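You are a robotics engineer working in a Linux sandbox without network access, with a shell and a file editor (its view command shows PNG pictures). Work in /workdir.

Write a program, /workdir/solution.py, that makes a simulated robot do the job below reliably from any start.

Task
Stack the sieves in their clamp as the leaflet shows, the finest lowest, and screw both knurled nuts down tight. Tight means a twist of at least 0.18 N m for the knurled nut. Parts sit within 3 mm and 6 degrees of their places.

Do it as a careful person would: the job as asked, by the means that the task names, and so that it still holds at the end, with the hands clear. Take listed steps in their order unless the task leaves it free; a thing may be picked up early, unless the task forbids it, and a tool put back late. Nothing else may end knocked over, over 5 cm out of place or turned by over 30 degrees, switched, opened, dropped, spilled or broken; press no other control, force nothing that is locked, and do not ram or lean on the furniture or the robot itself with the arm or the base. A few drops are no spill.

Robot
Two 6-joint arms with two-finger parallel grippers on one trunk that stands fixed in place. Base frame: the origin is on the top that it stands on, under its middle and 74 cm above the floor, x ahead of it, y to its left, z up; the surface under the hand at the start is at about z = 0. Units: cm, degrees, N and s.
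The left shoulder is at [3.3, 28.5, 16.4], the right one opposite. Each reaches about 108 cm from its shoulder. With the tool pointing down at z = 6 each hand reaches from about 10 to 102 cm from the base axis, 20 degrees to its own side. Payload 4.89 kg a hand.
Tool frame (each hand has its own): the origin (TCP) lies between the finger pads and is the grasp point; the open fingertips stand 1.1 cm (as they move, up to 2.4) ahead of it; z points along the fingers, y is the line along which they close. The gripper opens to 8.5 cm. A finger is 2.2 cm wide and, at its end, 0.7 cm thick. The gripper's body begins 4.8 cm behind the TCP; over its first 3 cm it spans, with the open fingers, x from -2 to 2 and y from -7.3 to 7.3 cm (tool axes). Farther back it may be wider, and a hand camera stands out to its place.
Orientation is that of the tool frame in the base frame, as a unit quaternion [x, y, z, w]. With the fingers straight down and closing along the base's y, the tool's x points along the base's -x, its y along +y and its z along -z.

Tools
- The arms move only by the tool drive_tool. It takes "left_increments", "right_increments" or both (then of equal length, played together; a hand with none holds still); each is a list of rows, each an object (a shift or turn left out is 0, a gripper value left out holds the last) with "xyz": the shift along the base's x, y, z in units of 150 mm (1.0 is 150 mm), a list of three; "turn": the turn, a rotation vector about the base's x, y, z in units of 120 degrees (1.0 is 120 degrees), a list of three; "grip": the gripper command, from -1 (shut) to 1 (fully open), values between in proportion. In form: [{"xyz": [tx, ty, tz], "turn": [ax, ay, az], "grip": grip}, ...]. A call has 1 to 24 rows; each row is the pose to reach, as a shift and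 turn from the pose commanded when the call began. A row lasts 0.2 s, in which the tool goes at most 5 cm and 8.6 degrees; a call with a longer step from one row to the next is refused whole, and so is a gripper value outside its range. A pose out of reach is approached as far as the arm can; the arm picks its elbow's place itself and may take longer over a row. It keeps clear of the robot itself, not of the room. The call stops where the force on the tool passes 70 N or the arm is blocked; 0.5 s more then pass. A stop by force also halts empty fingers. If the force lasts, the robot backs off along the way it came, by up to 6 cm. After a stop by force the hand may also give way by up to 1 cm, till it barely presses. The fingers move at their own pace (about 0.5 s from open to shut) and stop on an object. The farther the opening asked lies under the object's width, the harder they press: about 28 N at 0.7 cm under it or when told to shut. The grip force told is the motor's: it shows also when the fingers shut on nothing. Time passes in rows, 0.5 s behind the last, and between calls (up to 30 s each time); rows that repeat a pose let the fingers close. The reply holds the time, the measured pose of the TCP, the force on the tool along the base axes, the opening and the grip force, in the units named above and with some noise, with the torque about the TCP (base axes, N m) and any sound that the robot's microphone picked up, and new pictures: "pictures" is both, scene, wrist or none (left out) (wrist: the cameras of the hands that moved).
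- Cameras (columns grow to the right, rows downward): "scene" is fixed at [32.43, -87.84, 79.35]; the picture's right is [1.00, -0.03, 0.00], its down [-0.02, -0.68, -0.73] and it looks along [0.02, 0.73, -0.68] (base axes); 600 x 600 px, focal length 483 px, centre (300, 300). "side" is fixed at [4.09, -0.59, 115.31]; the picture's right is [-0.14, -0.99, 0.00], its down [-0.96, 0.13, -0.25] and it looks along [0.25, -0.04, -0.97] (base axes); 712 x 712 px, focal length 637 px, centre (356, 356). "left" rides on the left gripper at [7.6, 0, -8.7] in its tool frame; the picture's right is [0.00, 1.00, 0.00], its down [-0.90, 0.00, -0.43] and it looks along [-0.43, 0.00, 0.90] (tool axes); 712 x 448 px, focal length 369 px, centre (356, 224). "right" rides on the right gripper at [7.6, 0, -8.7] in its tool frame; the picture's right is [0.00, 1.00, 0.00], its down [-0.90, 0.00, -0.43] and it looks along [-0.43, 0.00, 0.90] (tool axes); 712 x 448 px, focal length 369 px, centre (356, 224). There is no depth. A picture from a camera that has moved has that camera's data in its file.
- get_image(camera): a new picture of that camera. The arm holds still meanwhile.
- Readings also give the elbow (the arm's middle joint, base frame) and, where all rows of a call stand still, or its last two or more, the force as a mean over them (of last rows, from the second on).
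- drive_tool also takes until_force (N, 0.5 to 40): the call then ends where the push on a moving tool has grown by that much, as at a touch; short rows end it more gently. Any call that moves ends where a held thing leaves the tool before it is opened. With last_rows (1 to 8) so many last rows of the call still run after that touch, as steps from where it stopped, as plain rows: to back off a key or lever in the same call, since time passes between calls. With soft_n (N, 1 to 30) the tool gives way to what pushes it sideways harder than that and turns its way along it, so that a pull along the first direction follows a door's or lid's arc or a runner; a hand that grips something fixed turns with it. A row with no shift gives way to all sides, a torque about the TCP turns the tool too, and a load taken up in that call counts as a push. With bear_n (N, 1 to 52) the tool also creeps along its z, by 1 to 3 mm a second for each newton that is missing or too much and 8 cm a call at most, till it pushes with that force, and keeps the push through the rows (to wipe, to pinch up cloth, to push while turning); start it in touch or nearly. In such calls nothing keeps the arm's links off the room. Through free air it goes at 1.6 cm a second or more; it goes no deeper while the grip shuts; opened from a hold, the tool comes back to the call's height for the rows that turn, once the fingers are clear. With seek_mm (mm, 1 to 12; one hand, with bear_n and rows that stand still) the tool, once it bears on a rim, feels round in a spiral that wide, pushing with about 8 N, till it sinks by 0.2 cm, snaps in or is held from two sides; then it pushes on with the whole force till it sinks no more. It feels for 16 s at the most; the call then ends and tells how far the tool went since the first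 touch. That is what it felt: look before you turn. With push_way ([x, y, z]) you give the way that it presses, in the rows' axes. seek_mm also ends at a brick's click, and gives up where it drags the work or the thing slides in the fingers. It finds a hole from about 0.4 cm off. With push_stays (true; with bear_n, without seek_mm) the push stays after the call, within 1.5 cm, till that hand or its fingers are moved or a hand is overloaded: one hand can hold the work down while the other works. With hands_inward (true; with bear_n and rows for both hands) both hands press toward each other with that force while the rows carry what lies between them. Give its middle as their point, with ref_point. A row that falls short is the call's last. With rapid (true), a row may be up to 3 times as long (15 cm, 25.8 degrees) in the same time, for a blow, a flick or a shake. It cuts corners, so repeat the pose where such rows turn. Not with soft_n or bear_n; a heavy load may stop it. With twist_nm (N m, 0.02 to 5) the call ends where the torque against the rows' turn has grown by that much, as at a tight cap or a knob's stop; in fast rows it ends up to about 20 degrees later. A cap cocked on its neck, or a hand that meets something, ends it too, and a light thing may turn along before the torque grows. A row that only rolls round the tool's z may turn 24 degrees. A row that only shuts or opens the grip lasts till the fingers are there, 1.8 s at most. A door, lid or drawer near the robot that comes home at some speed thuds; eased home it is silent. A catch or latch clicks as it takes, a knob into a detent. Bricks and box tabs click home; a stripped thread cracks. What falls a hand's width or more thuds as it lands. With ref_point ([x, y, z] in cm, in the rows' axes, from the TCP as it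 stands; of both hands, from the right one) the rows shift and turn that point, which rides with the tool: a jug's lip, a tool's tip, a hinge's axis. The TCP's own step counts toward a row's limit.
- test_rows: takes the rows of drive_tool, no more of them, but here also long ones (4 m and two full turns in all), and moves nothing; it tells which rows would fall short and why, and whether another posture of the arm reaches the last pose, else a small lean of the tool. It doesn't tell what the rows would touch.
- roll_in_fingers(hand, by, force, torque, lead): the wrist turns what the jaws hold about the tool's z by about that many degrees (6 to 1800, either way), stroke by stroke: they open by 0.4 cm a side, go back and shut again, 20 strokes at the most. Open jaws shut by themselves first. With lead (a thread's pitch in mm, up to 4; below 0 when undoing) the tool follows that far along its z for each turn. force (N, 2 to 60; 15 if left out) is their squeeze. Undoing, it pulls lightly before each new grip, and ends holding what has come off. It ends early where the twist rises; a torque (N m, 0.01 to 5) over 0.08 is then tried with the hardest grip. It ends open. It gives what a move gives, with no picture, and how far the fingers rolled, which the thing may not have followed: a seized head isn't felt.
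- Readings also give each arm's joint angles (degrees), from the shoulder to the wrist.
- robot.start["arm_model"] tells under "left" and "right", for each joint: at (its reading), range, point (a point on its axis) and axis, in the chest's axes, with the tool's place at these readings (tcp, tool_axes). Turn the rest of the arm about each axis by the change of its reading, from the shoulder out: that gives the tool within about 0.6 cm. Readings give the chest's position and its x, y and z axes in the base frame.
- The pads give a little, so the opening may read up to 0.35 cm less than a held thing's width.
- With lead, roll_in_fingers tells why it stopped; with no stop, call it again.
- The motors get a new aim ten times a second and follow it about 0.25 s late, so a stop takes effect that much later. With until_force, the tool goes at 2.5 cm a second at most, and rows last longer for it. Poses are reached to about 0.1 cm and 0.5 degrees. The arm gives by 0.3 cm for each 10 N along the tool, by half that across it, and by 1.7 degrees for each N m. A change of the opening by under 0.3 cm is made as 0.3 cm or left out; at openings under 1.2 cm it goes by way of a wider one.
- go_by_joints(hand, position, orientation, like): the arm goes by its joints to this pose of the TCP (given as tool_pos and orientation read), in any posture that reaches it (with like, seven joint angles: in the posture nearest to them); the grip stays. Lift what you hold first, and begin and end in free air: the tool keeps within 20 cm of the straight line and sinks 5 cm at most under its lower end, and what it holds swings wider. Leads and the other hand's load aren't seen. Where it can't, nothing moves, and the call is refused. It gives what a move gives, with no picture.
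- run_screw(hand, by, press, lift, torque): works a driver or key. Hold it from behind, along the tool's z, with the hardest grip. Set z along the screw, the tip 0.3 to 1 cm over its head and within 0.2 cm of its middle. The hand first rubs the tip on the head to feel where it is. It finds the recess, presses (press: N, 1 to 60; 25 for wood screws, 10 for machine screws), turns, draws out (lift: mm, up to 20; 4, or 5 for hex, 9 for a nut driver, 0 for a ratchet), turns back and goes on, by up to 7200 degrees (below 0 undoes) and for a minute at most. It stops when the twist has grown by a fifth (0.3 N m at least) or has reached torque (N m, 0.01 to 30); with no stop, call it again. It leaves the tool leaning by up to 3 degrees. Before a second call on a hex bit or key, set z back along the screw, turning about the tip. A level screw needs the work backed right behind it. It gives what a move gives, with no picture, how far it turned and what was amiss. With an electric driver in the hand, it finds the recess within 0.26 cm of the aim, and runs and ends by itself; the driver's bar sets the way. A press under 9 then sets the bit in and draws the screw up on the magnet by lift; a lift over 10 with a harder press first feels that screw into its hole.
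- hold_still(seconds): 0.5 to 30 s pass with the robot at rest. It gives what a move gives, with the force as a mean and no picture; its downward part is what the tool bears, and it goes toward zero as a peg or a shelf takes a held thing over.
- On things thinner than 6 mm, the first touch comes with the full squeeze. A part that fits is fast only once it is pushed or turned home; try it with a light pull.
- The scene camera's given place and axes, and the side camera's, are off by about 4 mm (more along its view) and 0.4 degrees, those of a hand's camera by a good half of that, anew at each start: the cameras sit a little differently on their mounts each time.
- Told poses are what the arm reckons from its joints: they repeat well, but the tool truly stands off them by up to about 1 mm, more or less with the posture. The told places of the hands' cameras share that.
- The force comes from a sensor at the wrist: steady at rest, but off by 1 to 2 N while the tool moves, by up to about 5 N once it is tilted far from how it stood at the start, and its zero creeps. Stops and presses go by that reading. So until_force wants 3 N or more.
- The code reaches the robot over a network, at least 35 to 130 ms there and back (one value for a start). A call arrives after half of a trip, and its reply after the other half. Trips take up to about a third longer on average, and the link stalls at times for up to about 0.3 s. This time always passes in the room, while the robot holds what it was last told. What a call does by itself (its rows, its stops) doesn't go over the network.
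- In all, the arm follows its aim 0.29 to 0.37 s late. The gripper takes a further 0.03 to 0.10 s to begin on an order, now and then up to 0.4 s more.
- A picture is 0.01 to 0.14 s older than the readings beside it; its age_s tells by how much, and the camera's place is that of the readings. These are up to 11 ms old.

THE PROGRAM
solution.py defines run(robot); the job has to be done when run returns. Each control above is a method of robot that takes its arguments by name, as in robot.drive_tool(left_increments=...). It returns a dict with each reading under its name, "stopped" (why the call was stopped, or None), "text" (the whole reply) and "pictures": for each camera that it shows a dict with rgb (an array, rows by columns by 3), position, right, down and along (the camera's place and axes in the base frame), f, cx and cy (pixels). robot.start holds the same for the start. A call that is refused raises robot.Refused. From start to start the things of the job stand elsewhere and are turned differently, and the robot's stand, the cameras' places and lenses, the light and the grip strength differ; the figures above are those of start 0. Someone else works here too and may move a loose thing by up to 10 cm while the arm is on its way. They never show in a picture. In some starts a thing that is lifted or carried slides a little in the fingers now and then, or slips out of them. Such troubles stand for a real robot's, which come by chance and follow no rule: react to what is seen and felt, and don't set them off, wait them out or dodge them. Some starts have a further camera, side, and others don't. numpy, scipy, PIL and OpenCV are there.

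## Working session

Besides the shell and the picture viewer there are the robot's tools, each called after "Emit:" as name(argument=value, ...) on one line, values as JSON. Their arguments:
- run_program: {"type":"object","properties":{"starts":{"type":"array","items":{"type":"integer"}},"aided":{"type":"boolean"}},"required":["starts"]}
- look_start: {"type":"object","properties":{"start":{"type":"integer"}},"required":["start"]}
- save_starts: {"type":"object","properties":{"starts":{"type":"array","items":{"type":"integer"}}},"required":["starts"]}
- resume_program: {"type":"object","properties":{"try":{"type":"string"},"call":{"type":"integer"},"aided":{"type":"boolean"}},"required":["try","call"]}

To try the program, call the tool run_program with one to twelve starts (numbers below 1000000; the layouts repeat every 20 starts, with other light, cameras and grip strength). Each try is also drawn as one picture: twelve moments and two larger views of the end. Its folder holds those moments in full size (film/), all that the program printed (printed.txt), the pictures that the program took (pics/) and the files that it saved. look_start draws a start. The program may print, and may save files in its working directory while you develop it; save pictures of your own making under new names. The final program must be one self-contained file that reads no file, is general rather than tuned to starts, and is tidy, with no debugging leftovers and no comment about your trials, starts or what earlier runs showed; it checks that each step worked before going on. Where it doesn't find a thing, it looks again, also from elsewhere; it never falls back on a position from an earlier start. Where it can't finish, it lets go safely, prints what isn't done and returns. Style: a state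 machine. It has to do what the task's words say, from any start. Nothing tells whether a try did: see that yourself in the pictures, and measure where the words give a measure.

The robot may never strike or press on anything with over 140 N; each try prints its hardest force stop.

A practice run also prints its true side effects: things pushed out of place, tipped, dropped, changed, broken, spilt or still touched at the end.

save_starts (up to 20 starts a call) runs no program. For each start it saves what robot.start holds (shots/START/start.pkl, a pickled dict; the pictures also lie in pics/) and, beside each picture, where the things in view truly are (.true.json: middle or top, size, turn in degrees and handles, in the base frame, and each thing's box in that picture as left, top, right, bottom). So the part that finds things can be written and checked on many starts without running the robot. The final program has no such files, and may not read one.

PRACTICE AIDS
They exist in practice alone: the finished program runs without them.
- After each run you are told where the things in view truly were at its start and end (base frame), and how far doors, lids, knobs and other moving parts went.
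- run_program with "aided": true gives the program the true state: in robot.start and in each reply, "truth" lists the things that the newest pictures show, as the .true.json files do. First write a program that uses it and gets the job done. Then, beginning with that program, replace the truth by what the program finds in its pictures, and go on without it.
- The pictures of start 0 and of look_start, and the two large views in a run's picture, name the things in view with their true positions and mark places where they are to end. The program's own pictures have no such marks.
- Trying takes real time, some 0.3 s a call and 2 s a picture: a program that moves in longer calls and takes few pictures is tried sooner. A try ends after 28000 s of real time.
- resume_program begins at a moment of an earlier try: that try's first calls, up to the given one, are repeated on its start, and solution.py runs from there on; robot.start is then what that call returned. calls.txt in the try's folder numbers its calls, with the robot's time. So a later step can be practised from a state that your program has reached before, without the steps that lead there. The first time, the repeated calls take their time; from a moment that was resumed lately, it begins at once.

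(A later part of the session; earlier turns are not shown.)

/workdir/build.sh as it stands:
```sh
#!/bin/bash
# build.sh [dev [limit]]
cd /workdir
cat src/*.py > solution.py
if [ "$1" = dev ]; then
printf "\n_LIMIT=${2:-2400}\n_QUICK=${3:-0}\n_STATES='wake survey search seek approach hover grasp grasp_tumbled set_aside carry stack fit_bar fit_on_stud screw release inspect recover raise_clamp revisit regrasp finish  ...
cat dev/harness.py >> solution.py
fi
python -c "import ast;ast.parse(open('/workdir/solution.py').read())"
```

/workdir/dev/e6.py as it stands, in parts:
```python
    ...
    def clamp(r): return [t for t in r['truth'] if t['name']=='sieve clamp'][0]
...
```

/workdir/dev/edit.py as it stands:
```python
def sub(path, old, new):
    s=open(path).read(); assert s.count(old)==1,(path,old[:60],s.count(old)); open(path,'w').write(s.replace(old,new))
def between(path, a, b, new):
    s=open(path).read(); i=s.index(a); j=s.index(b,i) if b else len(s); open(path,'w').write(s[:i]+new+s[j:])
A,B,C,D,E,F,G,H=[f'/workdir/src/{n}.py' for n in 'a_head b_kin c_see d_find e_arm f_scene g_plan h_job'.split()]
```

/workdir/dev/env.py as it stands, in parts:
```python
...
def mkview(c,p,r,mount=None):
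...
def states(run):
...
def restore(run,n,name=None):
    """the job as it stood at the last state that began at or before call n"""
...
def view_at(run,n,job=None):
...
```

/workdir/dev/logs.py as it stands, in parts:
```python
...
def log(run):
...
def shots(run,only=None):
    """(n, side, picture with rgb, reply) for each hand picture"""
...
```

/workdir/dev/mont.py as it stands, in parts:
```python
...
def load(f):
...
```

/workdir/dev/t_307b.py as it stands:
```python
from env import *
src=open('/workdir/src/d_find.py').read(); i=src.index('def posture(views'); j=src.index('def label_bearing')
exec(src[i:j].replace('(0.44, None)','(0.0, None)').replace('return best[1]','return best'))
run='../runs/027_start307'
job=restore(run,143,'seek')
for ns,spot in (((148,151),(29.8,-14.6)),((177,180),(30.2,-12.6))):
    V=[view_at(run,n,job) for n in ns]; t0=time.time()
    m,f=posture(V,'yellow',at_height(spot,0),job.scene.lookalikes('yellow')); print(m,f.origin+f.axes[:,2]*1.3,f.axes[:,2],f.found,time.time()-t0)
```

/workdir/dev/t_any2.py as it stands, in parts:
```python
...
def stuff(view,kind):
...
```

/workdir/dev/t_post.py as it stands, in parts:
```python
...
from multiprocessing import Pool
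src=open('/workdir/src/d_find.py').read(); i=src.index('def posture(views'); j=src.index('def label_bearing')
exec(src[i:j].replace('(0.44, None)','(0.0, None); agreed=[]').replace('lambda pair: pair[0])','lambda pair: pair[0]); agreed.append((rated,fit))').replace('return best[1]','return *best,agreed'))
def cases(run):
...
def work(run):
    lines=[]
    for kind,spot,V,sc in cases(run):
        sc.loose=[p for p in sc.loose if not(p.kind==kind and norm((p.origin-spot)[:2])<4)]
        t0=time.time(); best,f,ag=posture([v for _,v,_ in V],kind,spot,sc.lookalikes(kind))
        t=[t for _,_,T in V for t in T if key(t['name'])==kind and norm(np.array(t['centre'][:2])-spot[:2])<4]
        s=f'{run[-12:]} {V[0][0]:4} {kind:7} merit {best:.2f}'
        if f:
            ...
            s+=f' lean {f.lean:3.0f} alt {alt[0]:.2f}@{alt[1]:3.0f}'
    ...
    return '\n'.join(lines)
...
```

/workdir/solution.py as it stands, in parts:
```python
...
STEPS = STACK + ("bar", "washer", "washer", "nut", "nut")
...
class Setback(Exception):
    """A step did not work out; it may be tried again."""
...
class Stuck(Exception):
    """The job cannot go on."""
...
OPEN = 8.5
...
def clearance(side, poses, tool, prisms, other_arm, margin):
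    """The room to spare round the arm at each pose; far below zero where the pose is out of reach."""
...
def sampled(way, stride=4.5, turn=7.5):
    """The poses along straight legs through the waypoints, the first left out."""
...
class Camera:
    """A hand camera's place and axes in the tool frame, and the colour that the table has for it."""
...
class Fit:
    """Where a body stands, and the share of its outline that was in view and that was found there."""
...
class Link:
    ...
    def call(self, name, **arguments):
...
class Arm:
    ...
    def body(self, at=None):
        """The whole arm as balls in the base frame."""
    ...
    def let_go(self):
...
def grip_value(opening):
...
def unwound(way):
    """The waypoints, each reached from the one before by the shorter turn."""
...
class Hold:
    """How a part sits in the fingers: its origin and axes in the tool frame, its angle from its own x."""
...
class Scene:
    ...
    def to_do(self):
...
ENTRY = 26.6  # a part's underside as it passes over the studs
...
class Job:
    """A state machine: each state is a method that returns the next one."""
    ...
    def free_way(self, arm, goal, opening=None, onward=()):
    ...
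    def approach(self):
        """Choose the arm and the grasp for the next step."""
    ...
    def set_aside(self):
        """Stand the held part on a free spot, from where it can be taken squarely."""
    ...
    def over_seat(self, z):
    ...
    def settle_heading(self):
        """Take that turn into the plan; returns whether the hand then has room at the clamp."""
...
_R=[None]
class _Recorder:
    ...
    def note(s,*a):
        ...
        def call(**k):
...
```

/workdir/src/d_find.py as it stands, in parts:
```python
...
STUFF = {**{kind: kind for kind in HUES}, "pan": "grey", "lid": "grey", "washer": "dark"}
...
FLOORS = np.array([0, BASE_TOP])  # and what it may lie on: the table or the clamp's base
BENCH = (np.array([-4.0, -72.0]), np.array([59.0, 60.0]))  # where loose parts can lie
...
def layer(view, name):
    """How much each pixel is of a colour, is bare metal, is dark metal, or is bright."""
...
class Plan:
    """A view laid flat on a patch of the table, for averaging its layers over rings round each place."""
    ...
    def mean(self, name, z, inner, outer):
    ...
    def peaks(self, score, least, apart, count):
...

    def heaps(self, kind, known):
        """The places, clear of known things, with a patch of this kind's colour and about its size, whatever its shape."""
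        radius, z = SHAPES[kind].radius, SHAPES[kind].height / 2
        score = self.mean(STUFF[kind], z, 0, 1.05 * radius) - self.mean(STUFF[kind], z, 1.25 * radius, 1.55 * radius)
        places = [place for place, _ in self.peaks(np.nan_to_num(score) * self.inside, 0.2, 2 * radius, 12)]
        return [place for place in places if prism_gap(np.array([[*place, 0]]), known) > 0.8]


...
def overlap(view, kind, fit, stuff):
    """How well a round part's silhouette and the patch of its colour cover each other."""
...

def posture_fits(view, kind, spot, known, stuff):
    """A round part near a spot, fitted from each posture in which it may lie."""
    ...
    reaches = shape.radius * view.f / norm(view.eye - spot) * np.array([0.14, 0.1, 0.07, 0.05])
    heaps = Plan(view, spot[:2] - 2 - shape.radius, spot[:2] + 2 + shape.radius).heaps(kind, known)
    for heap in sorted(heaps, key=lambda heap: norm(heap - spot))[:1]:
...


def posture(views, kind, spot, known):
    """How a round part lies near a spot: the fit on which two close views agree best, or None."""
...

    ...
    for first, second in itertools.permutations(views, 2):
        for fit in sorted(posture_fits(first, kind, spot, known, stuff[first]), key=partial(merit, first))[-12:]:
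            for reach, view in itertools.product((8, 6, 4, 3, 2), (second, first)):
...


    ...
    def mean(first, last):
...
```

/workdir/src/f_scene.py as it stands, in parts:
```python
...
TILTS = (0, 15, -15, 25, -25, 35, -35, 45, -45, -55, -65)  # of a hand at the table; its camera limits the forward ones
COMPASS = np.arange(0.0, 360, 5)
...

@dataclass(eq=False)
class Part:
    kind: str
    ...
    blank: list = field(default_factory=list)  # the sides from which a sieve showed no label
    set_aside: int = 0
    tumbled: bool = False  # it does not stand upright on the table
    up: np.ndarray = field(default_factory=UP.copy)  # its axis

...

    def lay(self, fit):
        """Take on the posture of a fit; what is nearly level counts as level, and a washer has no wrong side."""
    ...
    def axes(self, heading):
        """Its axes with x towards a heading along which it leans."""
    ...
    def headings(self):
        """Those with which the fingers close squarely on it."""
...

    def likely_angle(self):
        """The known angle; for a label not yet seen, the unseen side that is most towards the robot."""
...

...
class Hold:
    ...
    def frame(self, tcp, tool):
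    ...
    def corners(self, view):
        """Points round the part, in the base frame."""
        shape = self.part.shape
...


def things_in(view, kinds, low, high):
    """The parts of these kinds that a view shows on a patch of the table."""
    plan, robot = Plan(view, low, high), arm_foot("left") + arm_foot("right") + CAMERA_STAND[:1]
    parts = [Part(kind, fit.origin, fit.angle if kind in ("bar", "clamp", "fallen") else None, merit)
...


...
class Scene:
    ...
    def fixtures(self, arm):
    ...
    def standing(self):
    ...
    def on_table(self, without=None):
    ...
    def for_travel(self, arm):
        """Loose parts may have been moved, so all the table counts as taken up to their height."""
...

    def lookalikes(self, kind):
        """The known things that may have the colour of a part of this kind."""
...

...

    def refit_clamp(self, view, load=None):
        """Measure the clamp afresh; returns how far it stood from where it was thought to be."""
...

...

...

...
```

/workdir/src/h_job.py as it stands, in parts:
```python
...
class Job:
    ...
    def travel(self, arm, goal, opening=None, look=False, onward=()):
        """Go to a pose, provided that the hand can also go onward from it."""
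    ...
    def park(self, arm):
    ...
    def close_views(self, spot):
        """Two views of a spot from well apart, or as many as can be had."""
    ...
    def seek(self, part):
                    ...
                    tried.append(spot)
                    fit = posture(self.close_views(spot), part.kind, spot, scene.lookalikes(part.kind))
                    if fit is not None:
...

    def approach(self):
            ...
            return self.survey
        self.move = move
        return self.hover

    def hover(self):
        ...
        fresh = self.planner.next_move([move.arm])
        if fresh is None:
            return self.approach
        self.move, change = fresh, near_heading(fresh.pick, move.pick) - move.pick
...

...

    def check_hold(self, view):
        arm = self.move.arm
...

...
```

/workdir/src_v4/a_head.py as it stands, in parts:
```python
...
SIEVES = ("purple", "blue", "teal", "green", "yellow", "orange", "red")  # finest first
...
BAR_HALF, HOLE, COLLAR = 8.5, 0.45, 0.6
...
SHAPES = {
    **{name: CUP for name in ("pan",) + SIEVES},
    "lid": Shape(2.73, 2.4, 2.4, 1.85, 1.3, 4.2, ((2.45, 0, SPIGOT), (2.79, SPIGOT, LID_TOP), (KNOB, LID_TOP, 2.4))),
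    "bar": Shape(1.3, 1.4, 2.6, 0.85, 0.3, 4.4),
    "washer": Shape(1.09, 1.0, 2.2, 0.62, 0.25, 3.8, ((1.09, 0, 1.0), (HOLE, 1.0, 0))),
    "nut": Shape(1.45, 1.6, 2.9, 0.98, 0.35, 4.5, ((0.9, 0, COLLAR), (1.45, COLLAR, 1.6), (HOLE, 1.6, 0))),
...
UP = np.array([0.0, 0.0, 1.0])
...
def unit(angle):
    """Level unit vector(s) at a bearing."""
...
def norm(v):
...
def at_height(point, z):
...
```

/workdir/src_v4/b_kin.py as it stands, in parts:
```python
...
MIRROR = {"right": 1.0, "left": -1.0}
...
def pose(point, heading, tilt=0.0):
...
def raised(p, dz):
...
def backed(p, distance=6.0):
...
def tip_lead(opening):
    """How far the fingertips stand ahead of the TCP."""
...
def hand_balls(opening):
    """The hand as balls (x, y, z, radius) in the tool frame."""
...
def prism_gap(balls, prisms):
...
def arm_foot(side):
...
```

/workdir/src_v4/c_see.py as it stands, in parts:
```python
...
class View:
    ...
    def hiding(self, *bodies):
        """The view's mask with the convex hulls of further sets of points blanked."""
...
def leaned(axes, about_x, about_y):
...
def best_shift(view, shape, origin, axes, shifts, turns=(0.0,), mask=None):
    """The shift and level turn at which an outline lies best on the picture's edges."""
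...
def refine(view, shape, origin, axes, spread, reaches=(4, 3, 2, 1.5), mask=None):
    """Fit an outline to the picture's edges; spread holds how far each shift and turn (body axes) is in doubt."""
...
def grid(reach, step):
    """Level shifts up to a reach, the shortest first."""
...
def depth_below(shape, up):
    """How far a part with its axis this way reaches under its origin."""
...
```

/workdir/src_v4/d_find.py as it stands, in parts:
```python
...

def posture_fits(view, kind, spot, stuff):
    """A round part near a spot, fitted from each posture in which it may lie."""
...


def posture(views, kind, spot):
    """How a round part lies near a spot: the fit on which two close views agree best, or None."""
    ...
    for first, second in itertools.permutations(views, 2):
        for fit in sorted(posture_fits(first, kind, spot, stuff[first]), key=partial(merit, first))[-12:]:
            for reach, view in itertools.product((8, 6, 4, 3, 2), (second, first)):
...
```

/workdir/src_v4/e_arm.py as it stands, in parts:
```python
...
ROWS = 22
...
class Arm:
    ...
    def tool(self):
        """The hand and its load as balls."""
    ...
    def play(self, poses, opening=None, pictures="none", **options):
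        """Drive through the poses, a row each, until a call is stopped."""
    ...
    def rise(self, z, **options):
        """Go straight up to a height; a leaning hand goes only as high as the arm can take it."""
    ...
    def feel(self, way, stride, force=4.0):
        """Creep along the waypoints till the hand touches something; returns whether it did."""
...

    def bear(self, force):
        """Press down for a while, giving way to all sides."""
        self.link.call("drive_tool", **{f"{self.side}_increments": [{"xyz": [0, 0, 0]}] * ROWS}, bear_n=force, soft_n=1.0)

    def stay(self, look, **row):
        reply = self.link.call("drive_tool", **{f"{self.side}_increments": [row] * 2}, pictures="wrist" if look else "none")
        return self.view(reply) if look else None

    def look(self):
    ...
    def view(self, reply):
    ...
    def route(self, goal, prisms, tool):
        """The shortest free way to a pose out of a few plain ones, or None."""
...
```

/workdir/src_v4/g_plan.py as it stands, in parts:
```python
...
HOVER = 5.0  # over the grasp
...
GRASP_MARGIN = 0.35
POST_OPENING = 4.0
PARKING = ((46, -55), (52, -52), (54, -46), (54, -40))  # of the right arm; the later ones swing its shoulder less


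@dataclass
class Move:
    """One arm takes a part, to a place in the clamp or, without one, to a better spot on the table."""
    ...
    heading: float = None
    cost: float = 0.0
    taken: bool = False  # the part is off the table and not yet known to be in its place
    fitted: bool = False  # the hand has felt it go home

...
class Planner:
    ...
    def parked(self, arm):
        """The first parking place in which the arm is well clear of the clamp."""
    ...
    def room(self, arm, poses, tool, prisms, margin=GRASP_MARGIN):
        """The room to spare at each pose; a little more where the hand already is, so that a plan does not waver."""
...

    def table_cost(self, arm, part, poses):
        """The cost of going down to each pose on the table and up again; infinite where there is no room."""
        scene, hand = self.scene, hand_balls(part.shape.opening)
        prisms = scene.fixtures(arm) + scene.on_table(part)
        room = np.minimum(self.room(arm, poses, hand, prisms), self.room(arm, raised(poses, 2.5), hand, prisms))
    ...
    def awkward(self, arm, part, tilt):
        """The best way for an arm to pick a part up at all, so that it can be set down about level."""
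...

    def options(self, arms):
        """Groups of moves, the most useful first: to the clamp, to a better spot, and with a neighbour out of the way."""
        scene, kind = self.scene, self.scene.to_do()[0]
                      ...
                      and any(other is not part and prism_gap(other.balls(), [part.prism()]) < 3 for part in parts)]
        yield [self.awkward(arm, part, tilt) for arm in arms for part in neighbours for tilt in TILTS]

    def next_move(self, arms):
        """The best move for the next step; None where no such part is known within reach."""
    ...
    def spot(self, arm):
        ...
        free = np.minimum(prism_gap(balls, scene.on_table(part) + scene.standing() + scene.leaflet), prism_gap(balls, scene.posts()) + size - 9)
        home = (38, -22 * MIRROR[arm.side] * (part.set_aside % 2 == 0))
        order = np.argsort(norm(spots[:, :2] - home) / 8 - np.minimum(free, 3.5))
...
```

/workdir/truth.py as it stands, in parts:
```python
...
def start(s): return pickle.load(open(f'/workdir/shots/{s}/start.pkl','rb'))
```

View /workdir/pics/m.png

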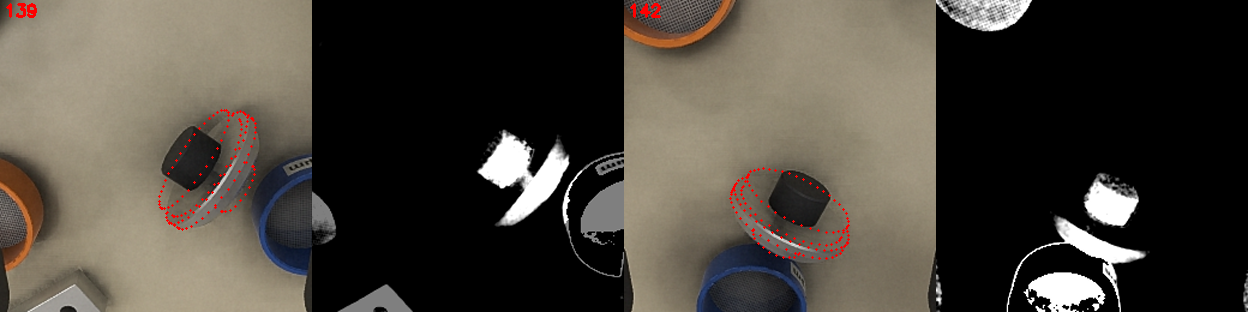

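```bash
cd /workdir/dev && python - <<'E'
exec(open('edit.py').read())
sub(D,'''    def heaps(self, kind, known):
        """The places, clear of known things, with a patch of this kind's colour and about its size, whatever its shape."""''','''    def heaps(self, kind):
        """The places with a patch of this kind's colour and about its size, whatever its shape."""''')
sub(D,'''        places = [place for place, _ in self.peaks(np.nan_to_num(score) * self.inside, 0.2, 2 * radius, 12)]
        return [place for place in places if prism_gap(np.array([[*place, 0]]), known) > 0.8]''',
'''        return [place for place, _ in self.peaks(np.nan_to_num(score) * self.inside, 0.2, 2 * radius, 12)]''')
sub(D,'def posture_fits(view, kind, spot, known, stuff):','def posture_fits(view, kind, spot, stuff):')
sub(D,'.heaps(kind, known)','.heaps(kind)')
sub(D,'def posture(views, kind, spot, known):','def posture(views, kind, spot):')
sub(D,'posture_fits(first, kind, spot, known, stuff[first])','posture_fits(first, kind, spot, stuff[first])')
between(F,'    def lookalikes(','    def refit_clamp','''    def unexplained(self, view, kind):
        """The view with the known parts blanked, but for sieves where one of another colour is sought."""
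        view.open_to_view = view.hiding(*(part.corners() for part in self.loose if not {kind, part.kind} <= set(SIEVES)))
        return view

    def strays(self, view, kind):
        """Patches of a kind's colour that nothing known accounts for, on the part of the table that the hands reach."""
        known = self.leaflet + arm_foot("left") + arm_foot("right") + [self.standing()[0 if STUFF[kind] == "grey" else 1]]
        heaps = Plan(self.unexplained(view, kind), (8, BENCH[0][1]), BENCH[1] - (0, 3)).heaps(kind)
        return [place for place in heaps if prism_gap(np.array([[*place, 0]]), known) > 0.8]

''')
sub(H,'fit = posture(self.close_views(spot), part.kind, spot, scene.lookalikes(part.kind))','fit = posture([scene.unexplained(view, part.kind) for view in self.close_views(spot)], part.kind, spot)')
sub(F,'''@dataclass(eq=False)
class Part:''','''def part_corners(kind, origin, axes):
    """Points round a part."""
    shape = SHAPES[kind]
    plan = (shape.radius + 0.15) * unit(np.arange(0.0, 360, 20))
    plan[:, 0] += np.sign(plan[:, 0]) * (BAR_HALF - 0.5) * (kind == "bar")
    return origin + np.vstack([plan, plan + shape.height * UP]) @ axes.T


@dataclass(eq=False)
class Part:''')
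sub(F,'''    def likely_angle(self):''','''    def corners(self):
        return part_corners(self.kind, self.origin, self.axes(self.headings()[0]))

    def likely_angle(self):''')
between(F,'''        """Points round the part, in the base frame."""''','''

def things_in''','''        return part_corners(self.part.kind, *self.frame(view.tcp, view.tool))
''')
s=open('t_post.py').read()
s=s.replace("posture([v for _,v,_ in V],kind,spot,sc.lookalikes(kind))","posture([sc.unexplained(v,kind) for _,v,_ in V],kind,spot)")
open('t_post.py','w').write(s)
s=open('t_307b.py').read().replace(",job.scene.lookalikes('yellow'))",")"); open('t_307b.py','w').write(s)
E
python t_307b.py; time python t_post.py 025 > /tmp/post_new2.txt; paste -d'|' <(cut -c3-37 /tmp/post_new.txt) <(cut -c27- /tmp/post_new2.txt) | awk '{d=$5-$7; if (d>0.015||d<-0.015||/FALSE/) print}'
```

```text
0.503330310421792 [ 30.41 -14.68   4.86] [0.75 0.66 0.07] 0.35877862595419846 3.7937121391296387
0.6990436471643902 [ 30.18 -14.9    4.76] [0.68 0.7  0.22] 0.7559523809523809 3.865185499191284
025_start0   46 pan     merit 0.00 |merit 0.00 FALSE 0.1s
025_start0   66 pan     merit 0.00 |merit 0.00 FALSE 0.1s
025_start0   78 pan     merit 0.00 |merit 0.00 FALSE 0.1s
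025_start0   94 pan     merit 0.00 |merit 0.00 FALSE 0.1s
025_start0  101 pan     merit 0.00 |merit 0.00 FALSE 0.1s
025_start2   58 pan     merit 0.78 |merit 0.75 lean 178 alt 0.62@152 true 180 e0.2 3.9s
025_start2   80 pan     merit 0.82 |merit 0.79 lean   2 alt 0.72@170 true   0 e0.2 3.7s
025_start6  133 lid     merit 0.00 |merit 0.00 FALSE 0.1s
025_start6  271 teal    merit 0.80 |merit 0.78 lean   1 alt 0.49@174 true   0 e0.1 3.9s
025_start8   80 washer  merit 0.76 |merit 0.79 lean 177 alt 0.67@ 20 true 180 e0.0 2.0s
025_start8  173 blue    merit 0.81 |merit 0.81 lean 179 alt 0.59@128 FALSE 3.8s
025_start8  224 lid     merit 0.83 |merit 0.87 lean   1 alt 0.63@145 true   0 e0.2 3.5s
025_start9  233 lid     merit 0.86 |merit 0.92 lean 155 alt 0.76@ 26 true 155 e0.1 3.5s
real	1m33.161s
user	2m54.551s
sys	0m0.930s
```

```bash
cd /workdir/dev && python - <<'E'
exec(open('edit.py').read())
sub(G,'''POST_OPENING = 4.0
''','''POST_OPENING = 4.0
DRAG = 6.0
OPEN_TABLE = (38, -22)  # of the right arm
''')
sub(G,'''    cost: float = 0.0
    taken''','''    cost: float = 0.0
    drawn_to: np.ndarray = None  # where the shut fingers end, if they only drag the part
    taken''')
sub(G,'''    def table_cost(self, arm, part, poses):
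        """The cost of going down to each pose on the table and up again; infinite where there is no room."""
        scene, hand = self.scene, hand_balls(part.shape.opening)
''','''    def table_cost(self, arm, part, poses, shut=False):
        """The cost of going down to each pose on the table and up again; infinite where there is no room."""
        scene, hand = self.scene, hand_balls(0 if shut else part.shape.opening)
''')
sub(G,'''    def options(self, arms):
        """Groups of moves, the most useful first: to the clamp, to a better spot, and with a neighbour out of the way."""''',
'''    def drag(self, arm, part, tilt, share):
        """The best way for an arm to draw a part into the open, by shut fingertips this share of its radius off its middle."""
        scene, ways = self.scene, DRAG * unit(COMPASS)
        balls = part.balls() + np.linspace(0, np.pad(ways, ((0, 0), (0, 1))), 5)[:, :, None]
        gaps = np.minimum(prism_gap(balls, scene.fixtures(arm) + scene.on_table(part)), 3).sum(0)
        way = ways[np.argmax(gaps - norm((part.origin + ways)[:, :2] - (OPEN_TABLE[0], 0)) / 4)]
        tips = part.origin + part.up * part.shape.height / 2 + way / DRAG * share * part.shape.radius
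        touches = np.array([backed(pose(tips, heading, tilt), tip_lead(0)) for heading in COMPASS])
        shift = pose(way, 0)
        cost = sum(self.table_cost(arm, part, touches + s * shift, shut=True) for s in (0, 0.5, 1)) / 3
        cost += abs(tilt) / 25 + 4 * share + norm(tips[:2] - self.parked(arm)[:2]) / 40
        return Move(arm, part, touches[cost.argmin()], cost=cost.min(), drawn_to=touches[cost.argmin()] + shift)

    def options(self, arms):
        """Groups of moves, the most useful first: to the clamp, to a better spot, with a neighbour out of the way, and by dragging."""''')
sub(G,'''        yield [self.awkward(arm, part, tilt) for arm in arms for part in neighbours for tilt in TILTS]
''','''        yield [self.awkward(arm, part, tilt) for arm in arms for part in neighbours for tilt in TILTS]
        yield [self.drag(*choice) for choice in itertools.product(arms, parts, TILTS[:9], (0, 0.4))]
''')
sub(G,'home = (38, -22 * MIRROR[arm.side] * (part.set_aside % 2 == 0))','home = (OPEN_TABLE[0], OPEN_TABLE[1] * MIRROR[arm.side] * (part.set_aside % 2 == 0))')
sub(H,'''        self.move = move
        return self.hover
''','''        self.move = move
        return self.hover if move.drawn_to is None else self.drag
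''')
sub(H,'''        if fresh is None:
            return self.approach''','''        if fresh is None or fresh.drawn_to is not None:
            return self.approach''')
sub(H,'''    def check_hold(self, view):''','''    def drag(self):
        """Set the shut fingertips on a part that lies too close to something to be taken, and draw it into the open."""
        move, arm, part = self.move, self.move.arm, self.move.part
        self.park(arm.other)
        self.travel(arm, raised(move.pick, HOVER), 0.0, onward=[move.pick, move.drawn_to])
        arm.feel([raised(move.pick, -0.2)], 0.2)
        arm.feel([arm.pose() + move.drawn_to - move.pick], 0.4, 12.0)
        arm.rise(move.pick[2] + HOVER)
        part.origin = part.origin + (move.drawn_to - move.pick)[:3]
        return partial(self.seek, part)

    def check_hold(self, view):''')
E
cat > t_307d.py <<'E'
from env import *
run='../runs/027_start307'
job=restore(run,143,'seek'); sc=job.scene
V=[view_at(run,n,job) for n in (177,180)]
f=posture(V,'yellow',at_height((30.2,-12.6),0)); part=Part('yellow',f.origin); part.lay(f); sc.loose.append(part); print(part)
t0=time.time()
for g in job.planner.options(list(job.arms.values())):
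    print(len(g),time.time()-t0)
    for m in sorted([m for m in g if np.isfinite(m.cost)],key=lambda m:m.cost)[:6]: print('  ',m.arm.side,m.part.kind,m.pick,m.drawn_to,round(m.cost,2), m.arm.route(raised(m.pick,HOVER),sc.for_travel(m.arm),hand_balls(0)) is not None)
E
python t_307d.py
```

```text
Part(kind='yellow', origin=array([ 29.3 , -15.81,   4.47]), angle=None, merit=0.0, blank=[], set_aside=0, tumbled=np.True_, up=array([0.68, 0.7 , 0.22]))
0 1.7404556274414062e-05
22 0.153822660446167
0 0.15474724769592285
36 4.277739763259888
   right yellow [ 31.72 -14.18   6.46  25.   -45.  ] [ 37.36 -12.13   6.46  25.   -45.  ] 3.17 True
   right yellow [ 31.51 -15.25   6.73 165.    35.  ] [ 37.15 -13.2    6.73 165.    35.  ] 3.57 True
   left yellow [ 31.18 -14.72   6.94 190.    25.  ] [ 36.82 -12.67   6.94 190.    25.  ] 3.69 False
   right yellow [ 31.48 -15.99   6.46 140.    45.  ] [ 37.12 -13.94   6.46 140.    45.  ] 3.87 True
   left yellow [ 31.85 -14.6    6.46  10.   -45.  ] [ 37.49 -12.55   6.46  10.   -45.  ] 3.95 False
   left yellow [ 31.48 -14.43   6.73 200.    35.  ] [ 37.11 -12.37   6.73 200.    35.  ] 4.03 False
```

```bash
cd /workdir && sed -i 's/grasp_tumbled set_aside/grasp_tumbled drag set_aside/' build.sh && cat > dev/x5.py <<'E'

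# ---- experiment: let parts fall on the way up, then recover
_X=dict(left=0,broken=False,skipped=0,drops=0,lost=0,rng=None,story=[])
Scene.to_do=lambda s:STEPS[len(s.placed)+_X['skipped']:]
def _key(n):
    for k in SHAPES:
        if k in n.split() and n!='sieve clamp': return k
class _Next(Exception): pass
_carry=Job.carry
def _drop(self):
    move,arm,rng=self.move,self.move.arm,_X['rng']
    if _X['left']>0:
        self.settle_heading(); start=arm.pose(); way=self.free_way(arm,self.over_seat(ENTRY))
        if way:
            poses=sampled(unwound([start,*way]))
            c=[k for k,p in enumerate(poses) if p[2]>17 and norm(p[:2]-start[:2])<10 and norm(p[:2]-self.scene.clamp.origin[:2])>7]
            if c:
                k=int(rng.choice(c)); poses=poses[:k+3][:22]
                for _ in range(6):
                    t=poses.copy(); t[:,4]+=rng.uniform(-1,1)*np.minimum(np.arange(1,len(t)+1)*4.0,20)
                    if (clearance(arm.side,t,hand_balls(OPEN),self.scene.for_travel(arm),arm.other.body(),1.0)>0).all(): poses=t; break
                rows=arm.rows(poses)
                for r in rows[arm.side+'_increments'][max(k-1,0):]: r['grip']=grip_value(move.part.shape.opening)
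                self.link.call('drive_tool',**rows,pictures='none')
                _X['left']-=1; _X['drops']+=1; self.states=self.surveys=0
                _R[0].note('DROP',move.part.kind,poses[k]); _X['story'].append('|')
                raise Setback('dropped')
        _X['left']=0
    if _X['broken']:
        self.set_aside(); raise _Next
    return _carry(self)
Job.carry=_drop
def _x5(self):
    R=_R[0]; sc=self.scene
    _X['rng']=np.random.default_rng(int(abs(self.link.readings['left_tool_pos'][0])*100)+_SEED)
    state=self.wake
    try:
      while sc.to_do():
        kind,n=sc.to_do()[0],len(sc.to_do()); _X['left']=_DROPS; _X['story']=[]; self.states=self.surveys=0
        while len(sc.to_do())==n:
            self.states+=1
            try:
                if self.states>=60: raise Stuck('too many')
                nm=getattr(state,'__name__','seek')
                state=state()
            except Setback as e:
                if str(e)!='dropped': _X['story'].append('SB:'+str(e)[:40]); 
                state=self.recover
            except (_Next,Stuck) as e:
                if isinstance(e,Stuck):
                    T=[]
                    for cam in ('scene','side'):
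                        try: T+=self.link.robot._r.get_image(camera=cam).get('truth',[])
                        except Exception: pass
                    T={(tuple(t['centre']),t['tilt']) for t in T if _key(t['name'])==kind}
                    _X['lost']+=1; R.note('LOST',kind,e,T); print('LOST',kind,'call',R._n,str(e)[:12],T,' '.join(_X['story'])[-150:])
                    for a in self.arms.values():
                        if a.load: a.let_go()
                    self.move=None; self.planner.blocked.clear()
                _X['broken']=True; _X['skipped']+=1; state=self.wake if isinstance(e,Stuck) else self.approach
            else:
                if nm=='seek':
                    p=[p for p in sc.loose if p.kind==kind and p.tumbled]
                    _X['story'].append('%.0f'%np.degrees(np.arccos(p[0].up[2])) if p else 'u' if kind in [p.kind for p in sc.loose] else '?')
                elif nm=='drag': _X['story'].append('DRAG')
        R.note('STORY',kind,' '.join(_X['story']))
    finally: print('drops',_X['drops'],'lost',_X['lost'])
Job.run=_x5
E
./build.sh dev 3000 1 && printf "_SEED=0;_DROPS=2\n" >> solution.py && cat dev/x5.py >> solution.py && python -c "import ast;ast.parse(open('/workdir/solution.py').read())"; cp -r src src_v5a
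```

```text
(no output)
```

```bash
cd /workdir && cp solution.py /tmp/x5_solution.py && cat > dev/resume.py <<'E'

# ---- resume from a saved state: _FROM=(run, call, state)
def _part(d): return Part(**{k:v for k,v in d.items() if k in Part.__dataclass_fields__})
_init=Job.__init__
def _restored(job,robot):
    _init(job,robot); run,n,name=_FROM; S=[]
    with open(f'/workdir/runs/{run}/states.pkl','rb') as f:
        while True:
            try: S.append(_pickle.load(f))
            except Exception: break
    S=[s for s in S if s[0]<=n and s[1]==name][-1]; sc=job.scene
    for k,v in S[2].items(): setattr(sc,k,v)
    sc.clamp=Fit(**sc.clamp); sc.loose=[_part(d) for d in sc.loose]; sc.placed=[tuple(p) for p in sc.placed]
    for side,d in S[4].items():
        a=job.arms[side]; a.camera=Camera(**d['camera'])
        if d['load']: a.load=Hold(**{**d['load'],'part':_part(d['load']['part'])})
    if S[3]:
        m=dict(S[3]); m['arm']=job.arms[m['arm']['side']]
        m['part']=m['arm'].load.part if m['arm'].load else next((p for p in sc.loose if norm(p.origin-m['part']['origin'])<1e-6),_part(m['part'])); job.move=Move(**m)
    first=partial(job.seek,job.move.part) if name=='seek' else getattr(job,name)
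    wake=job.wake
    def once():
        job.wake=wake; return first
    job.wake=once
    n0=len(sc.placed); approach=job.approach
    job.approach=lambda: None if len(sc.placed)>=n0+_STEPS else approach()
Job.__init__=_restored
E
./build.sh dev 900 1 && printf "_FROM=('027_start307',143,'seek');_STEPS=1\n" >> solution.py && cat dev/resume.py >> solution.py; sed -n '140,146p' runs/027_start307/calls.txt | cut -c1-150
```

```text
140 258.3 s test_rows
141 260.2 s drive_tool
142 261.6 s drive_tool
143 262.8 s drive_tool
144 262.9 s test_rows
145 266.3 s drive_tool
146 266.6 s test_rows
```

Emit:
resume_program(try="027_start307", call=143)

```text
start 307: the program ran to its end; ended at 1383 s after 463 calls; force stops 0; side effects: none; picture: runs/028_start307/film.png
truly, at the start (base frame, cm): sieve clamp middle [27.4, -9.9, 11.9], turned -80.0 degrees; collecting pan middle [15.3, 1.8, 1.3], turned -64.0 degrees; purple sieve middle [40.2, -36.7, 1.3], turned -120.0 degrees; blue sieve middle [33.1, 25.3, 1.3], turned -79.0 degrees; teal sieve middle [31.9, -48.6, 1.3], turned -94.0 degrees; green sieve middle [24.6, 7.8, 1.3], turned -102.0 degrees; yellow sieve middle [17.7, -25.6, 1.3], turned -51.0 degrees; orange sieve middle [32.7, 14.7, 1.3], turned -81.0 degrees; red sieve middle [28.0, -38.0, 1.3], turned -67.0 degrees; sieve lid middle [23.7, 22.4, 1.2], turned -85.0 degrees; clamp bar middle [43.5, 14.0, 0.7], turned -110.0 degrees; thick washer middle [37.2, -0.6, 0.5], turned -105.0 degrees; thick washer middle [33.6, -26.7, 0.5], turned -83.0 degrees; knurled nut middle [45.9, -25.8, 0.8], turned -171.0 degrees; knurled nut middle [38.8, -25.4, 0.8], turned 172.0 degrees; leaflet middle [63.0, 1.9, 13.3], turned -98.0 degrees
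truly, at the end (base frame, cm): sieve clamp middle [27.4, -9.9, 11.9], turned -80.0 degrees; collecting pan middle [27.4, -9.8, 3.2], turned 29.0 degrees; purple sieve middle [27.4, -9.8, 5.2], turned -79.0 degrees; blue sieve middle [27.4, -9.8, 7.2], turned -81.0 degrees; teal sieve middle [27.5, -9.8, 9.2], turned -80.0 degrees; green sieve middle [27.5, -9.8, 11.2], turned -80.0 degrees; yellow sieve middle [30.7, -14.4, 4.6], turned -25.0 degrees; orange sieve middle [32.7, 14.7, 1.3], turned -81.0 degrees; red sieve middle [28.0, -38.0, 1.3], turned -67.0 degrees; sieve lid middle [23.7, 22.4, 1.2], turned -85.0 degrees; clamp bar middle [43.5, 14.0, 0.7], turned -110.0 degrees; thick washer middle [37.2, -0.6, 0.5], turned -105.0 degrees; thick washer middle [33.6, -26.7, 0.5], turned -83.0 degrees; knurled nut middle [45.9, -25.8, 0.8], turned -171.0 degrees; knurled nut middle [38.8, -25.4, 0.8], turned 172.0 degrees; leaflet middle [63.0, 1.9, 13.3], turned -98.0 degrees
EXIT guard
156 MB real 900 s, sim 1383 s, 463 calls
```

```bash
cd /workdir && head -40 runs/028_start307/trace.txt | cut -c1-200; cd dev; python - <<'E'
from env import *
L=log('../runs/028_start307')
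for n,name,k,r,t in L[:32]:
    if isinstance(r,dict) and 'right_tool_pos' in r: print(n,name,len(k.get('right_increments',[])),k.get('until_force'),r['right_tool_pos'],r['right_wrist_force'],r['right_grip_width'],(r.get('stopped') or '')[:70])
E
```

```text
[0 0s] SEEK yellow 
[2 266s]    strays [array([ 29.6, -14.6])]
[8 275s]    lay yellow [ 29.25 -15.24   4.65] a35.5 lean87.3 v1.00 f0.38 -> [ 29.25 -15.24   4.65] up [0.79 0.61 0.05] tumbled True
[8 275s] APPROACH yellow 
[8 275s] DRAG yellow 
[13 293s] SEEK yellow 
[16 301s]    strays [array([ 30.6, -14.4])]
[22 309s]    lay yellow [ 31.35 -13.88   4.7 ] a35.0 lean94.2 v1.00 f0.33 -> [ 31.35 -13.88   4.7 ] up [-0.79 -0.61 -0.07] tumbled True
[22 309s] APPROACH yellow 
[22 309s] DRAG yellow 
[27 326s] SEEK yellow 
[30 333s]    strays [array([ 29.8, -14.4])]
[36 342s]    lay yellow [ 29.4  -15.48   4.74] a38.2 lean86.3 v1.00 f0.46 -> [ 29.4  -15.48   4.74] up [0.77 0.64 0.06] tumbled True
[36 342s] APPROACH yellow 
[36 342s] DRAG yellow 
[41 360s] SEEK yellow 
[44 368s]    strays [array([ 29.8, -14.4])]
[50 376s]    lay yellow [ 29.4  -15.47   4.73] a38.2 lean86.3 v1.00 f0.38 -> [ 29.4  -15.47   4.73] up [0.76 0.64 0.06] tumbled True
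[50 376s] APPROACH yellow 
[50 376s] DRAG yellow 
[55 393s] SEEK yellow 
[58 401s]    strays [array([ 29.8, -14.4])]
[64 409s]    lay yellow [ 29.23 -15.69   4.51] a41.1 lean76.6 v1.00 f0.53 -> [ 29.23 -15.69   4.51] up [0.72 0.66 0.23] tumbled True
[64 409s] APPROACH yellow 
[64 409s] DRAG yellow 
[70 431s] SEEK yellow 
[72 433s]    strays [array([ 30.6, -14.4])]
[78 442s]    lay yellow [ 31.75 -14.57   5.67] a-0.8 lean118.5 v1.00 f0.40 -> [ 31.75 -14.57   5.67] up [-0.88 -0.06 -0.48] tumbled True
[78 442s] APPROACH yellow 
[78 442s] DRAG yellow 
[83 459s] SEEK yellow 
[86 466s]    strays [array([ 29.8, -14.4])]
[92 475s]    lay yellow [ 29.18 -15.63   4.51] a40.7 lean77.0 v1.00 f0.58 -> [ 29.18 -15.63   4.51] up [0.72 0.66 0.23] tumbled True
[92 475s] APPROACH yellow 
[92 475s] DRAG yellow 
[98 497s] SEEK yellow 
[100 500s]    strays [array([ 30.6, -14.4])]
[106 508s]    lay yellow [ 29.03 -15.53   4.41] a40.1 lean79.5 v1.00 f0.52 -> [ 29.03 -15.53   4.41] up [0.73 0.65 0.18] tumbled True
[106 508s] APPROACH yellow 
[106 508s] DRAG yellow 
0 start 0 None [41.07, -17.47, 29.64] [0.7, -0.6, 0.1] 7.07 
2 drive_tool 13 None [39.97, -17.97, 37.05] [0.1, 0.3, -0.9] 8.51 
5 drive_tool 21 None [30.41, -19.23, 9.95] [-1.1, 0.2, -0.1] 8.51 
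8 drive_tool 8 None [33.2, -17.6, 9.94] [-0.8, -0.1, -0.3] 8.51 
10 drive_tool 6 None [30.95, -14.49, 12.05] [-0.1, 0.1, -0.1] 0.0 
11 drive_tool 14 4.0 [30.97, -14.47, 10.2] [-0.1, 0.0, 1.1] 0.0 stopped in row 12 (right hand): the force on the tool changed by as mu
12 drive_tool 15 12.0 [36.5, -12.5, 10.2] [-0.3, 0.1, 0.4] 0.0 
13 drive_tool 2 None [36.48, -12.44, 12.0] [-0.3, 0.2, -0.3] 0.0 
15 drive_tool 15 None [42.04, -26.0, 37.02] [-0.2, 0.4, -0.9] 8.51 
16 drive_tool 15 None [29.96, -17.97, 37.0] [0.3, 0.3, -0.2] 8.51 
19 drive_tool 21 None [31.37, -19.01, 9.98] [-1.1, 0.4, 0.2] 8.51 
22 drive_tool 8 None [34.25, -17.37, 9.96] [-1.3, 0.0, -0.5] 8.51 
24 drive_tool 6 None [30.92, -14.76, 11.92] [-0.1, -0.2, -0.4] 0.0 
25 drive_tool 13 4.0 [30.96, -14.74, 11.24] [-0.2, 0.4, 0.5] 0.0 stopped in row 6 (right hand): the force on the tool changed by as muc
26 drive_tool 16 12.0 [36.54, -12.67, 11.22] [-0.8, 0.0, -0.3] 0.0 
27 drive_tool 2 None [36.54, -12.68, 11.95] [-0.2, 0.3, -0.5] 0.0 
29 drive_tool 14 None [38.44, -15.53, 25.48] [0.1, -0.2, -0.5] 8.51 
30 drive_tool 13 None [40.0, -18.05, 37.08] [-0.5, 0.2, -0.8] 8.51 
```

```bash
cd /workdir/dev && python - <<'E'
exec(open('edit.py').read())
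sub(E,'''    def bear(self, force):
        """Press down for a while, giving way to all sides."""
        self.link.call("drive_tool", **{f"{self.side}_increments": [{"xyz": [0, 0, 0]}] * ROWS}, bear_n=force, soft_n=1.0)
''','''    def bear(self, force):
        """Press down for a while, giving way to all sides."""
        self.link.call("drive_tool", **{f"{self.side}_increments": [{"xyz": [0, 0, 0]}] * ROWS}, bear_n=force, soft_n=1.0)

    def wipe(self, shift, force):
        """Press down and move sideways."""
        self.play(sampled([self.pose(), self.pose() + shift], 0.5), bear_n=force, push_way=[0, 0, -1], soft_n=2.5 * force)
''')
sub(H,'''        arm.feel([arm.pose() + move.drawn_to - move.pick], 0.4, 12.0)
        arm.rise(move.pick[2] + HOVER)
        part.origin = part.origin + (move.drawn_to - move.pick)[:3]
''','''        arm.wipe(move.drawn_to - move.pick, 4.0)
        arm.rise(move.pick[2] + HOVER)
        self.planner.ruled_out.append((arm, move.pick))
        part.dragged += 1
''')
sub(F,'''    set_aside: int = 0
''','''    set_aside: int = 0
    dragged: int = 0
''')
sub(G,'''        yield [self.drag(*choice) for choice in itertools.product(arms, parts, TILTS[:9], (0, 0.4))]''',
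'''        yield [self.drag(arm, part, tilt, share) for arm in arms for part in parts if part.dragged < MOST_DRAGS
               for tilt in TILTS for share in (0, 0.4)]''')
sub(G,'DRAG = 6.0\n','DRAG, MOST_DRAGS = 6.0, 4\n')
E
cat > t_post2.py <<'E'
from t_post import *
def cases2(run):
    job=restore(run,0,'seek') if False else restore('../runs/027_start307',143,'seek'); V=[];out=[]
    for c,side,p,r in shots(run):
        v=mkview(side,p,r,job.arms[side].camera)
        if v.tcp[2]<20 and c>0:
            V.append((c,v))
            if len(V)==2:
                spot=at_height(V[0][1].tcp+11*V[0][1].tool[:,2],0)
                if norm(spot-(v.tcp+11*v.tool[:,2]))<1: out.append((spot,V,job.scene)); V=[]
                else: V=V[1:]
        if len(out)==10: break
    return out
if __name__=='__main__':
  for spot,V,sc in cases2('../runs/028_start307'):
    t0=time.time(); m,f,_=posture([sc.unexplained(v,'yellow') for _,v in V],'yellow',spot)
    print(V[0][0],'%.2f'%m,f.origin+1.3*f.axes[:,2],f.axes[:,2],'%.1fs'%(time.time()-t0))
E
ls ../runs/028_start307/pics | head -8; python t_post2.py
```

```text
178_right.json
178_right.png
181_right.json
181_right.png
185_right.json
185_right.png
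194_right.json
194_right.png
5 0.54 [ 30.34 -14.6    4.79] [0.76 0.64 0.08] 4.0s
19 0.53 [ 30.34 -14.58   4.83] [0.75 0.65 0.06] 3.9s
33 0.53 [ 30.39 -14.65   4.82] [0.76 0.64 0.06] 3.8s
47 0.51 [ 30.42 -14.65   4.84] [0.77 0.64 0.05] 3.9s
61 0.69 [ 30.15 -14.82   4.81] [0.72 0.66 0.23] 3.7s
75 0.51 [ 30.52 -14.4    4.93] [-0.84 -0.12 -0.53] 3.6s
89 0.67 [ 30.11 -14.77   4.8 ] [0.72 0.66 0.22] 3.7s
103 0.50 [ 29.84 -14.63   4.58] [0.76 0.64 0.12] 3.4s
117 0.50 [ 30.05 -14.53   4.52] [0.66 0.58 0.48] 3.2s
131 0.51 [ 30.14 -14.45   4.55] [0.63 0.57 0.53] 3.1s
```

```bash
cd /workdir/dev && python - <<'E'
exec(open('edit.py').read())
between(D,'def posture(views','def label_bearing','''def posture(views, kind, spot):
    """How a round part lies near a spot: the fit on which two close views agree best, or None."""
    def merit(view, fit):
        fit = refine(view, outline, fit.origin, fit.axes, (0.05, 0.05, 0.05, 1, 1, 0), (2, 1.5))
        return (fit.found + overlap(view, kind, fit, stuff[view])) * min(fit.in_view + 0.3, 1) / 2

    def agreed(fit, order, reaches):
        for reach, view in itertools.product(reaches, order):
            fit = refine(view, outline, fit.origin, fit.axes, (0.1, 0.1, 0.1, 3, 3, 0), (reach,))
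        afloat = abs(fit.origin[2] - depth_below(shape, fit.axes[:, 2]) - FLOORS).min()
        return np.mean([merit(view, fit) for view in views]) - 0.25 * np.clip(afloat - 0.15, 0, 0.4), fit

    def nudged(fit, view, about_x, about_y):
        axes = leaned(fit.axes, about_x, about_y)
        origin = fit.origin + (fit.axes - axes)[:, 2] * shape.height / 2
        return Fit(*best_shift(view, outline, origin, axes, shape.radius * grid(0.15, 0.03) @ view.axes.T))

    shape, orders = SHAPES[kind], list(itertools.permutations(views, 2))
    outline, stuff = partial(tumbled_outline, shape.walls), {view: layer(view, STUFF[kind]).astype(np.float32) for view in views}
    rated = [agreed(fit, (second, first), (8, 6, 4, 3, 2)) for first, second in orders
             for fit in sorted(posture_fits(first, kind, spot, stuff[first]), key=partial(merit, first))[-12:]]
    for _ in range(2):
        rated += [agreed(nudged(fit, order[1], *turn), order, (4, 3, 2)) for _, fit in sorted(rated, key=lambda pair: -pair[0])[:2]
                  for order in orders for turn in itertools.product((-10, 0, 10), repeat=2)]
    return max([(0.44, None), *rated], key=lambda pair: pair[0])[1]


''')
s=open('t_post.py').read()
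i=s.index("exec(src[i:j]"); j=s.index("def cases")
s=s[:i]+"exec(src[i:j].replace('return max([(0.44, None), *rated], key=lambda pair: pair[0])[1]','return *max([(0, None), *rated], key=lambda pair: pair[0]),rated'))\n"+s[j:]
open('t_post.py','w').write(s)
E
python t_post2.py;  time python t_post.py 025 > /tmp/post_new3.txt; paste -d'|' <(cut -c3-37 /tmp/post_new2.txt) <(cut -c27- /tmp/post_new3.txt) | awk '{d=$5-$7; if (d>0.025||d<-0.025||/FALSE/) print}'
```

```text
5 0.68 [ 30.11 -14.8    4.79] [0.7  0.68 0.23] 5.5s
19 0.69 [ 30.07 -14.83   4.8 ] [0.7  0.68 0.23] 5.5s
33 0.69 [ 30.14 -14.8    4.79] [0.71 0.66 0.24] 5.4s
47 0.68 [ 30.11 -14.79   4.79] [0.72 0.65 0.23] 5.9s
61 0.69 [ 30.15 -14.82   4.81] [0.72 0.66 0.23] 5.6s
75 0.70 [ 30.07 -14.74   4.76] [0.72 0.66 0.22] 5.9s
89 0.68 [ 30.11 -14.77   4.81] [0.72 0.65 0.24] 6.2s
103 0.70 [ 30.11 -14.77   4.78] [0.72 0.65 0.25] 6.3s
117 0.68 [ 30.11 -14.7    4.74] [0.72 0.65 0.24] 6.0s
131 0.68 [ 30.16 -14.65   4.77] [0.71 0.64 0.29] 5.5s
025_start0   36 pan     merit 0.47 |merit 0.60 lean  90 alt 0.51@ 91 true  90 e0.1 6.4s
025_start0   46 pan     merit 0.00 |merit 0.00 FALSE 0.1s
025_start0   56 pan     merit 0.58 |merit 0.62 lean  90 alt 0.39@148 true  90 e0.1 6.5s
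025_start0   66 pan     merit 0.00 |merit 0.00 FALSE 0.1s
025_start0   78 pan     merit 0.00 |merit 0.00 FALSE 0.1s
025_start0   94 pan     merit 0.00 |merit 0.00 FALSE 0.1s
025_start0  101 pan     merit 0.00 |merit 0.00 FALSE 0.1s
025_start2   58 pan     merit 0.75 |merit 0.79 lean 180 alt 0.62@152 true 180 e0.1 6.7s
025_start6  133 lid     merit 0.00 |merit 0.00 FALSE 0.1s
025_start7  126 lid     merit 0.78 |merit 0.81 lean   2 alt 0.59@167 true   0 e0.1 6.7s
025_start8   34 red     merit 0.73 |merit 0.80 lean  92 alt 0.60@ 85 true  90 e0.2 6.7s
025_start8  106 nut     merit 0.83 |merit 0.87 lean 178 alt 0.75@  5 true 180 e0.2 4.5s
025_start8  152 blue    merit 0.57 |merit 0.66 lean  90 alt 0.56@ 89 true  90 e0.6 6.3s
025_start8  173 blue    merit 0.81 |merit 0.82 lean 179 alt 0.59@128 FALSE 6.6s
025_start8  250 nut     merit 0.73 |merit 0.77 lean  90 alt 0.67@121 true  90 e0.1 4.4s
025_start9   35 pan     merit 0.78 |merit 0.81 lean  90 alt 0.70@ 91 true  90 e0.0 6.1s
real	2m35.574s
user	4m47.558s
sys	0m0.940s
```

```bash
cd /workdir && ./build.sh dev 500 1 && printf "_FROM=('027_start307',143,'seek');_STEPS=1\n" >> solution.py && cat dev/resume.py >> solution.py
```

```text
(no output)
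```

Emit:
resume_program(try="027_start307", call=143)

```text
start 307: the program ran to its end; ended at 497 s after 106 calls; force stops 0; side effects: none; picture: runs/029_start307/film.png
truly, at the start (base frame, cm): sieve clamp middle [27.4, -9.9, 11.9], turned -80.0 degrees; collecting pan middle [15.3, 1.8, 1.3], turned -64.0 degrees; purple sieve middle [40.2, -36.7, 1.3], turned -120.0 degrees; blue sieve middle [33.1, 25.3, 1.3], turned -79.0 degrees; teal sieve middle [31.9, -48.6, 1.3], turned -94.0 degrees; green sieve middle [24.6, 7.8, 1.3], turned -102.0 degrees; yellow sieve middle [17.7, -25.6, 1.3], turned -51.0 degrees; orange sieve middle [32.7, 14.7, 1.3], turned -81.0 degrees; red sieve middle [28.0, -38.0, 1.3], turned -67.0 degrees; sieve lid middle [23.7, 22.4, 1.2], turned -85.0 degrees; clamp bar middle [43.5, 14.0, 0.7], turned -110.0 degrees; thick washer middle [37.2, -0.6, 0.5], turned -105.0 degrees; thick washer middle [33.6, -26.7, 0.5], turned -83.0 degrees; knurled nut middle [45.9, -25.8, 0.8], turned -171.0 degrees; knurled nut middle [38.8, -25.4, 0.8], turned 172.0 degrees; leaflet middle [63.0, 1.9, 13.3], turned -98.0 degrees
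truly, at the end (base frame, cm): sieve clamp middle [27.4, -9.9, 11.9], turned -80.0 degrees; collecting pan middle [27.4, -9.8, 3.2], turned 29.0 degrees; purple sieve middle [27.4, -9.8, 5.2], turned -79.0 degrees; blue sieve middle [27.4, -9.8, 7.2], turned -81.0 degrees; teal sieve middle [27.5, -9.8, 9.2], turned -81.0 degrees; green sieve middle [27.5, -9.8, 11.2], turned -81.0 degrees; yellow sieve middle [30.7, -14.3, 4.6], turned -49.0 degrees; orange sieve middle [32.7, 14.7, 1.3], turned -81.0 degrees; red sieve middle [28.0, -38.0, 1.3], turned -67.0 degrees; sieve lid middle [23.7, 22.4, 1.2], turned -85.0 degrees; clamp bar middle [43.5, 14.0, 0.7], turned -110.0 degrees; thick washer middle [37.2, -0.6, 0.5], turned -105.0 degrees; thick washer middle [33.6, -26.7, 0.5], turned -83.0 degrees; knurled nut middle [45.9, -25.8, 0.8], turned -171.0 degrees; knurled nut middle [38.8, -25.4, 0.8], turned 172.0 degrees
stopped: no yellow stands in view and within reach; not done: yellow, orange, red, lid, bar, washer, washer, nut, nut
201 MB real 211 s, sim 497 s, 106 calls
```

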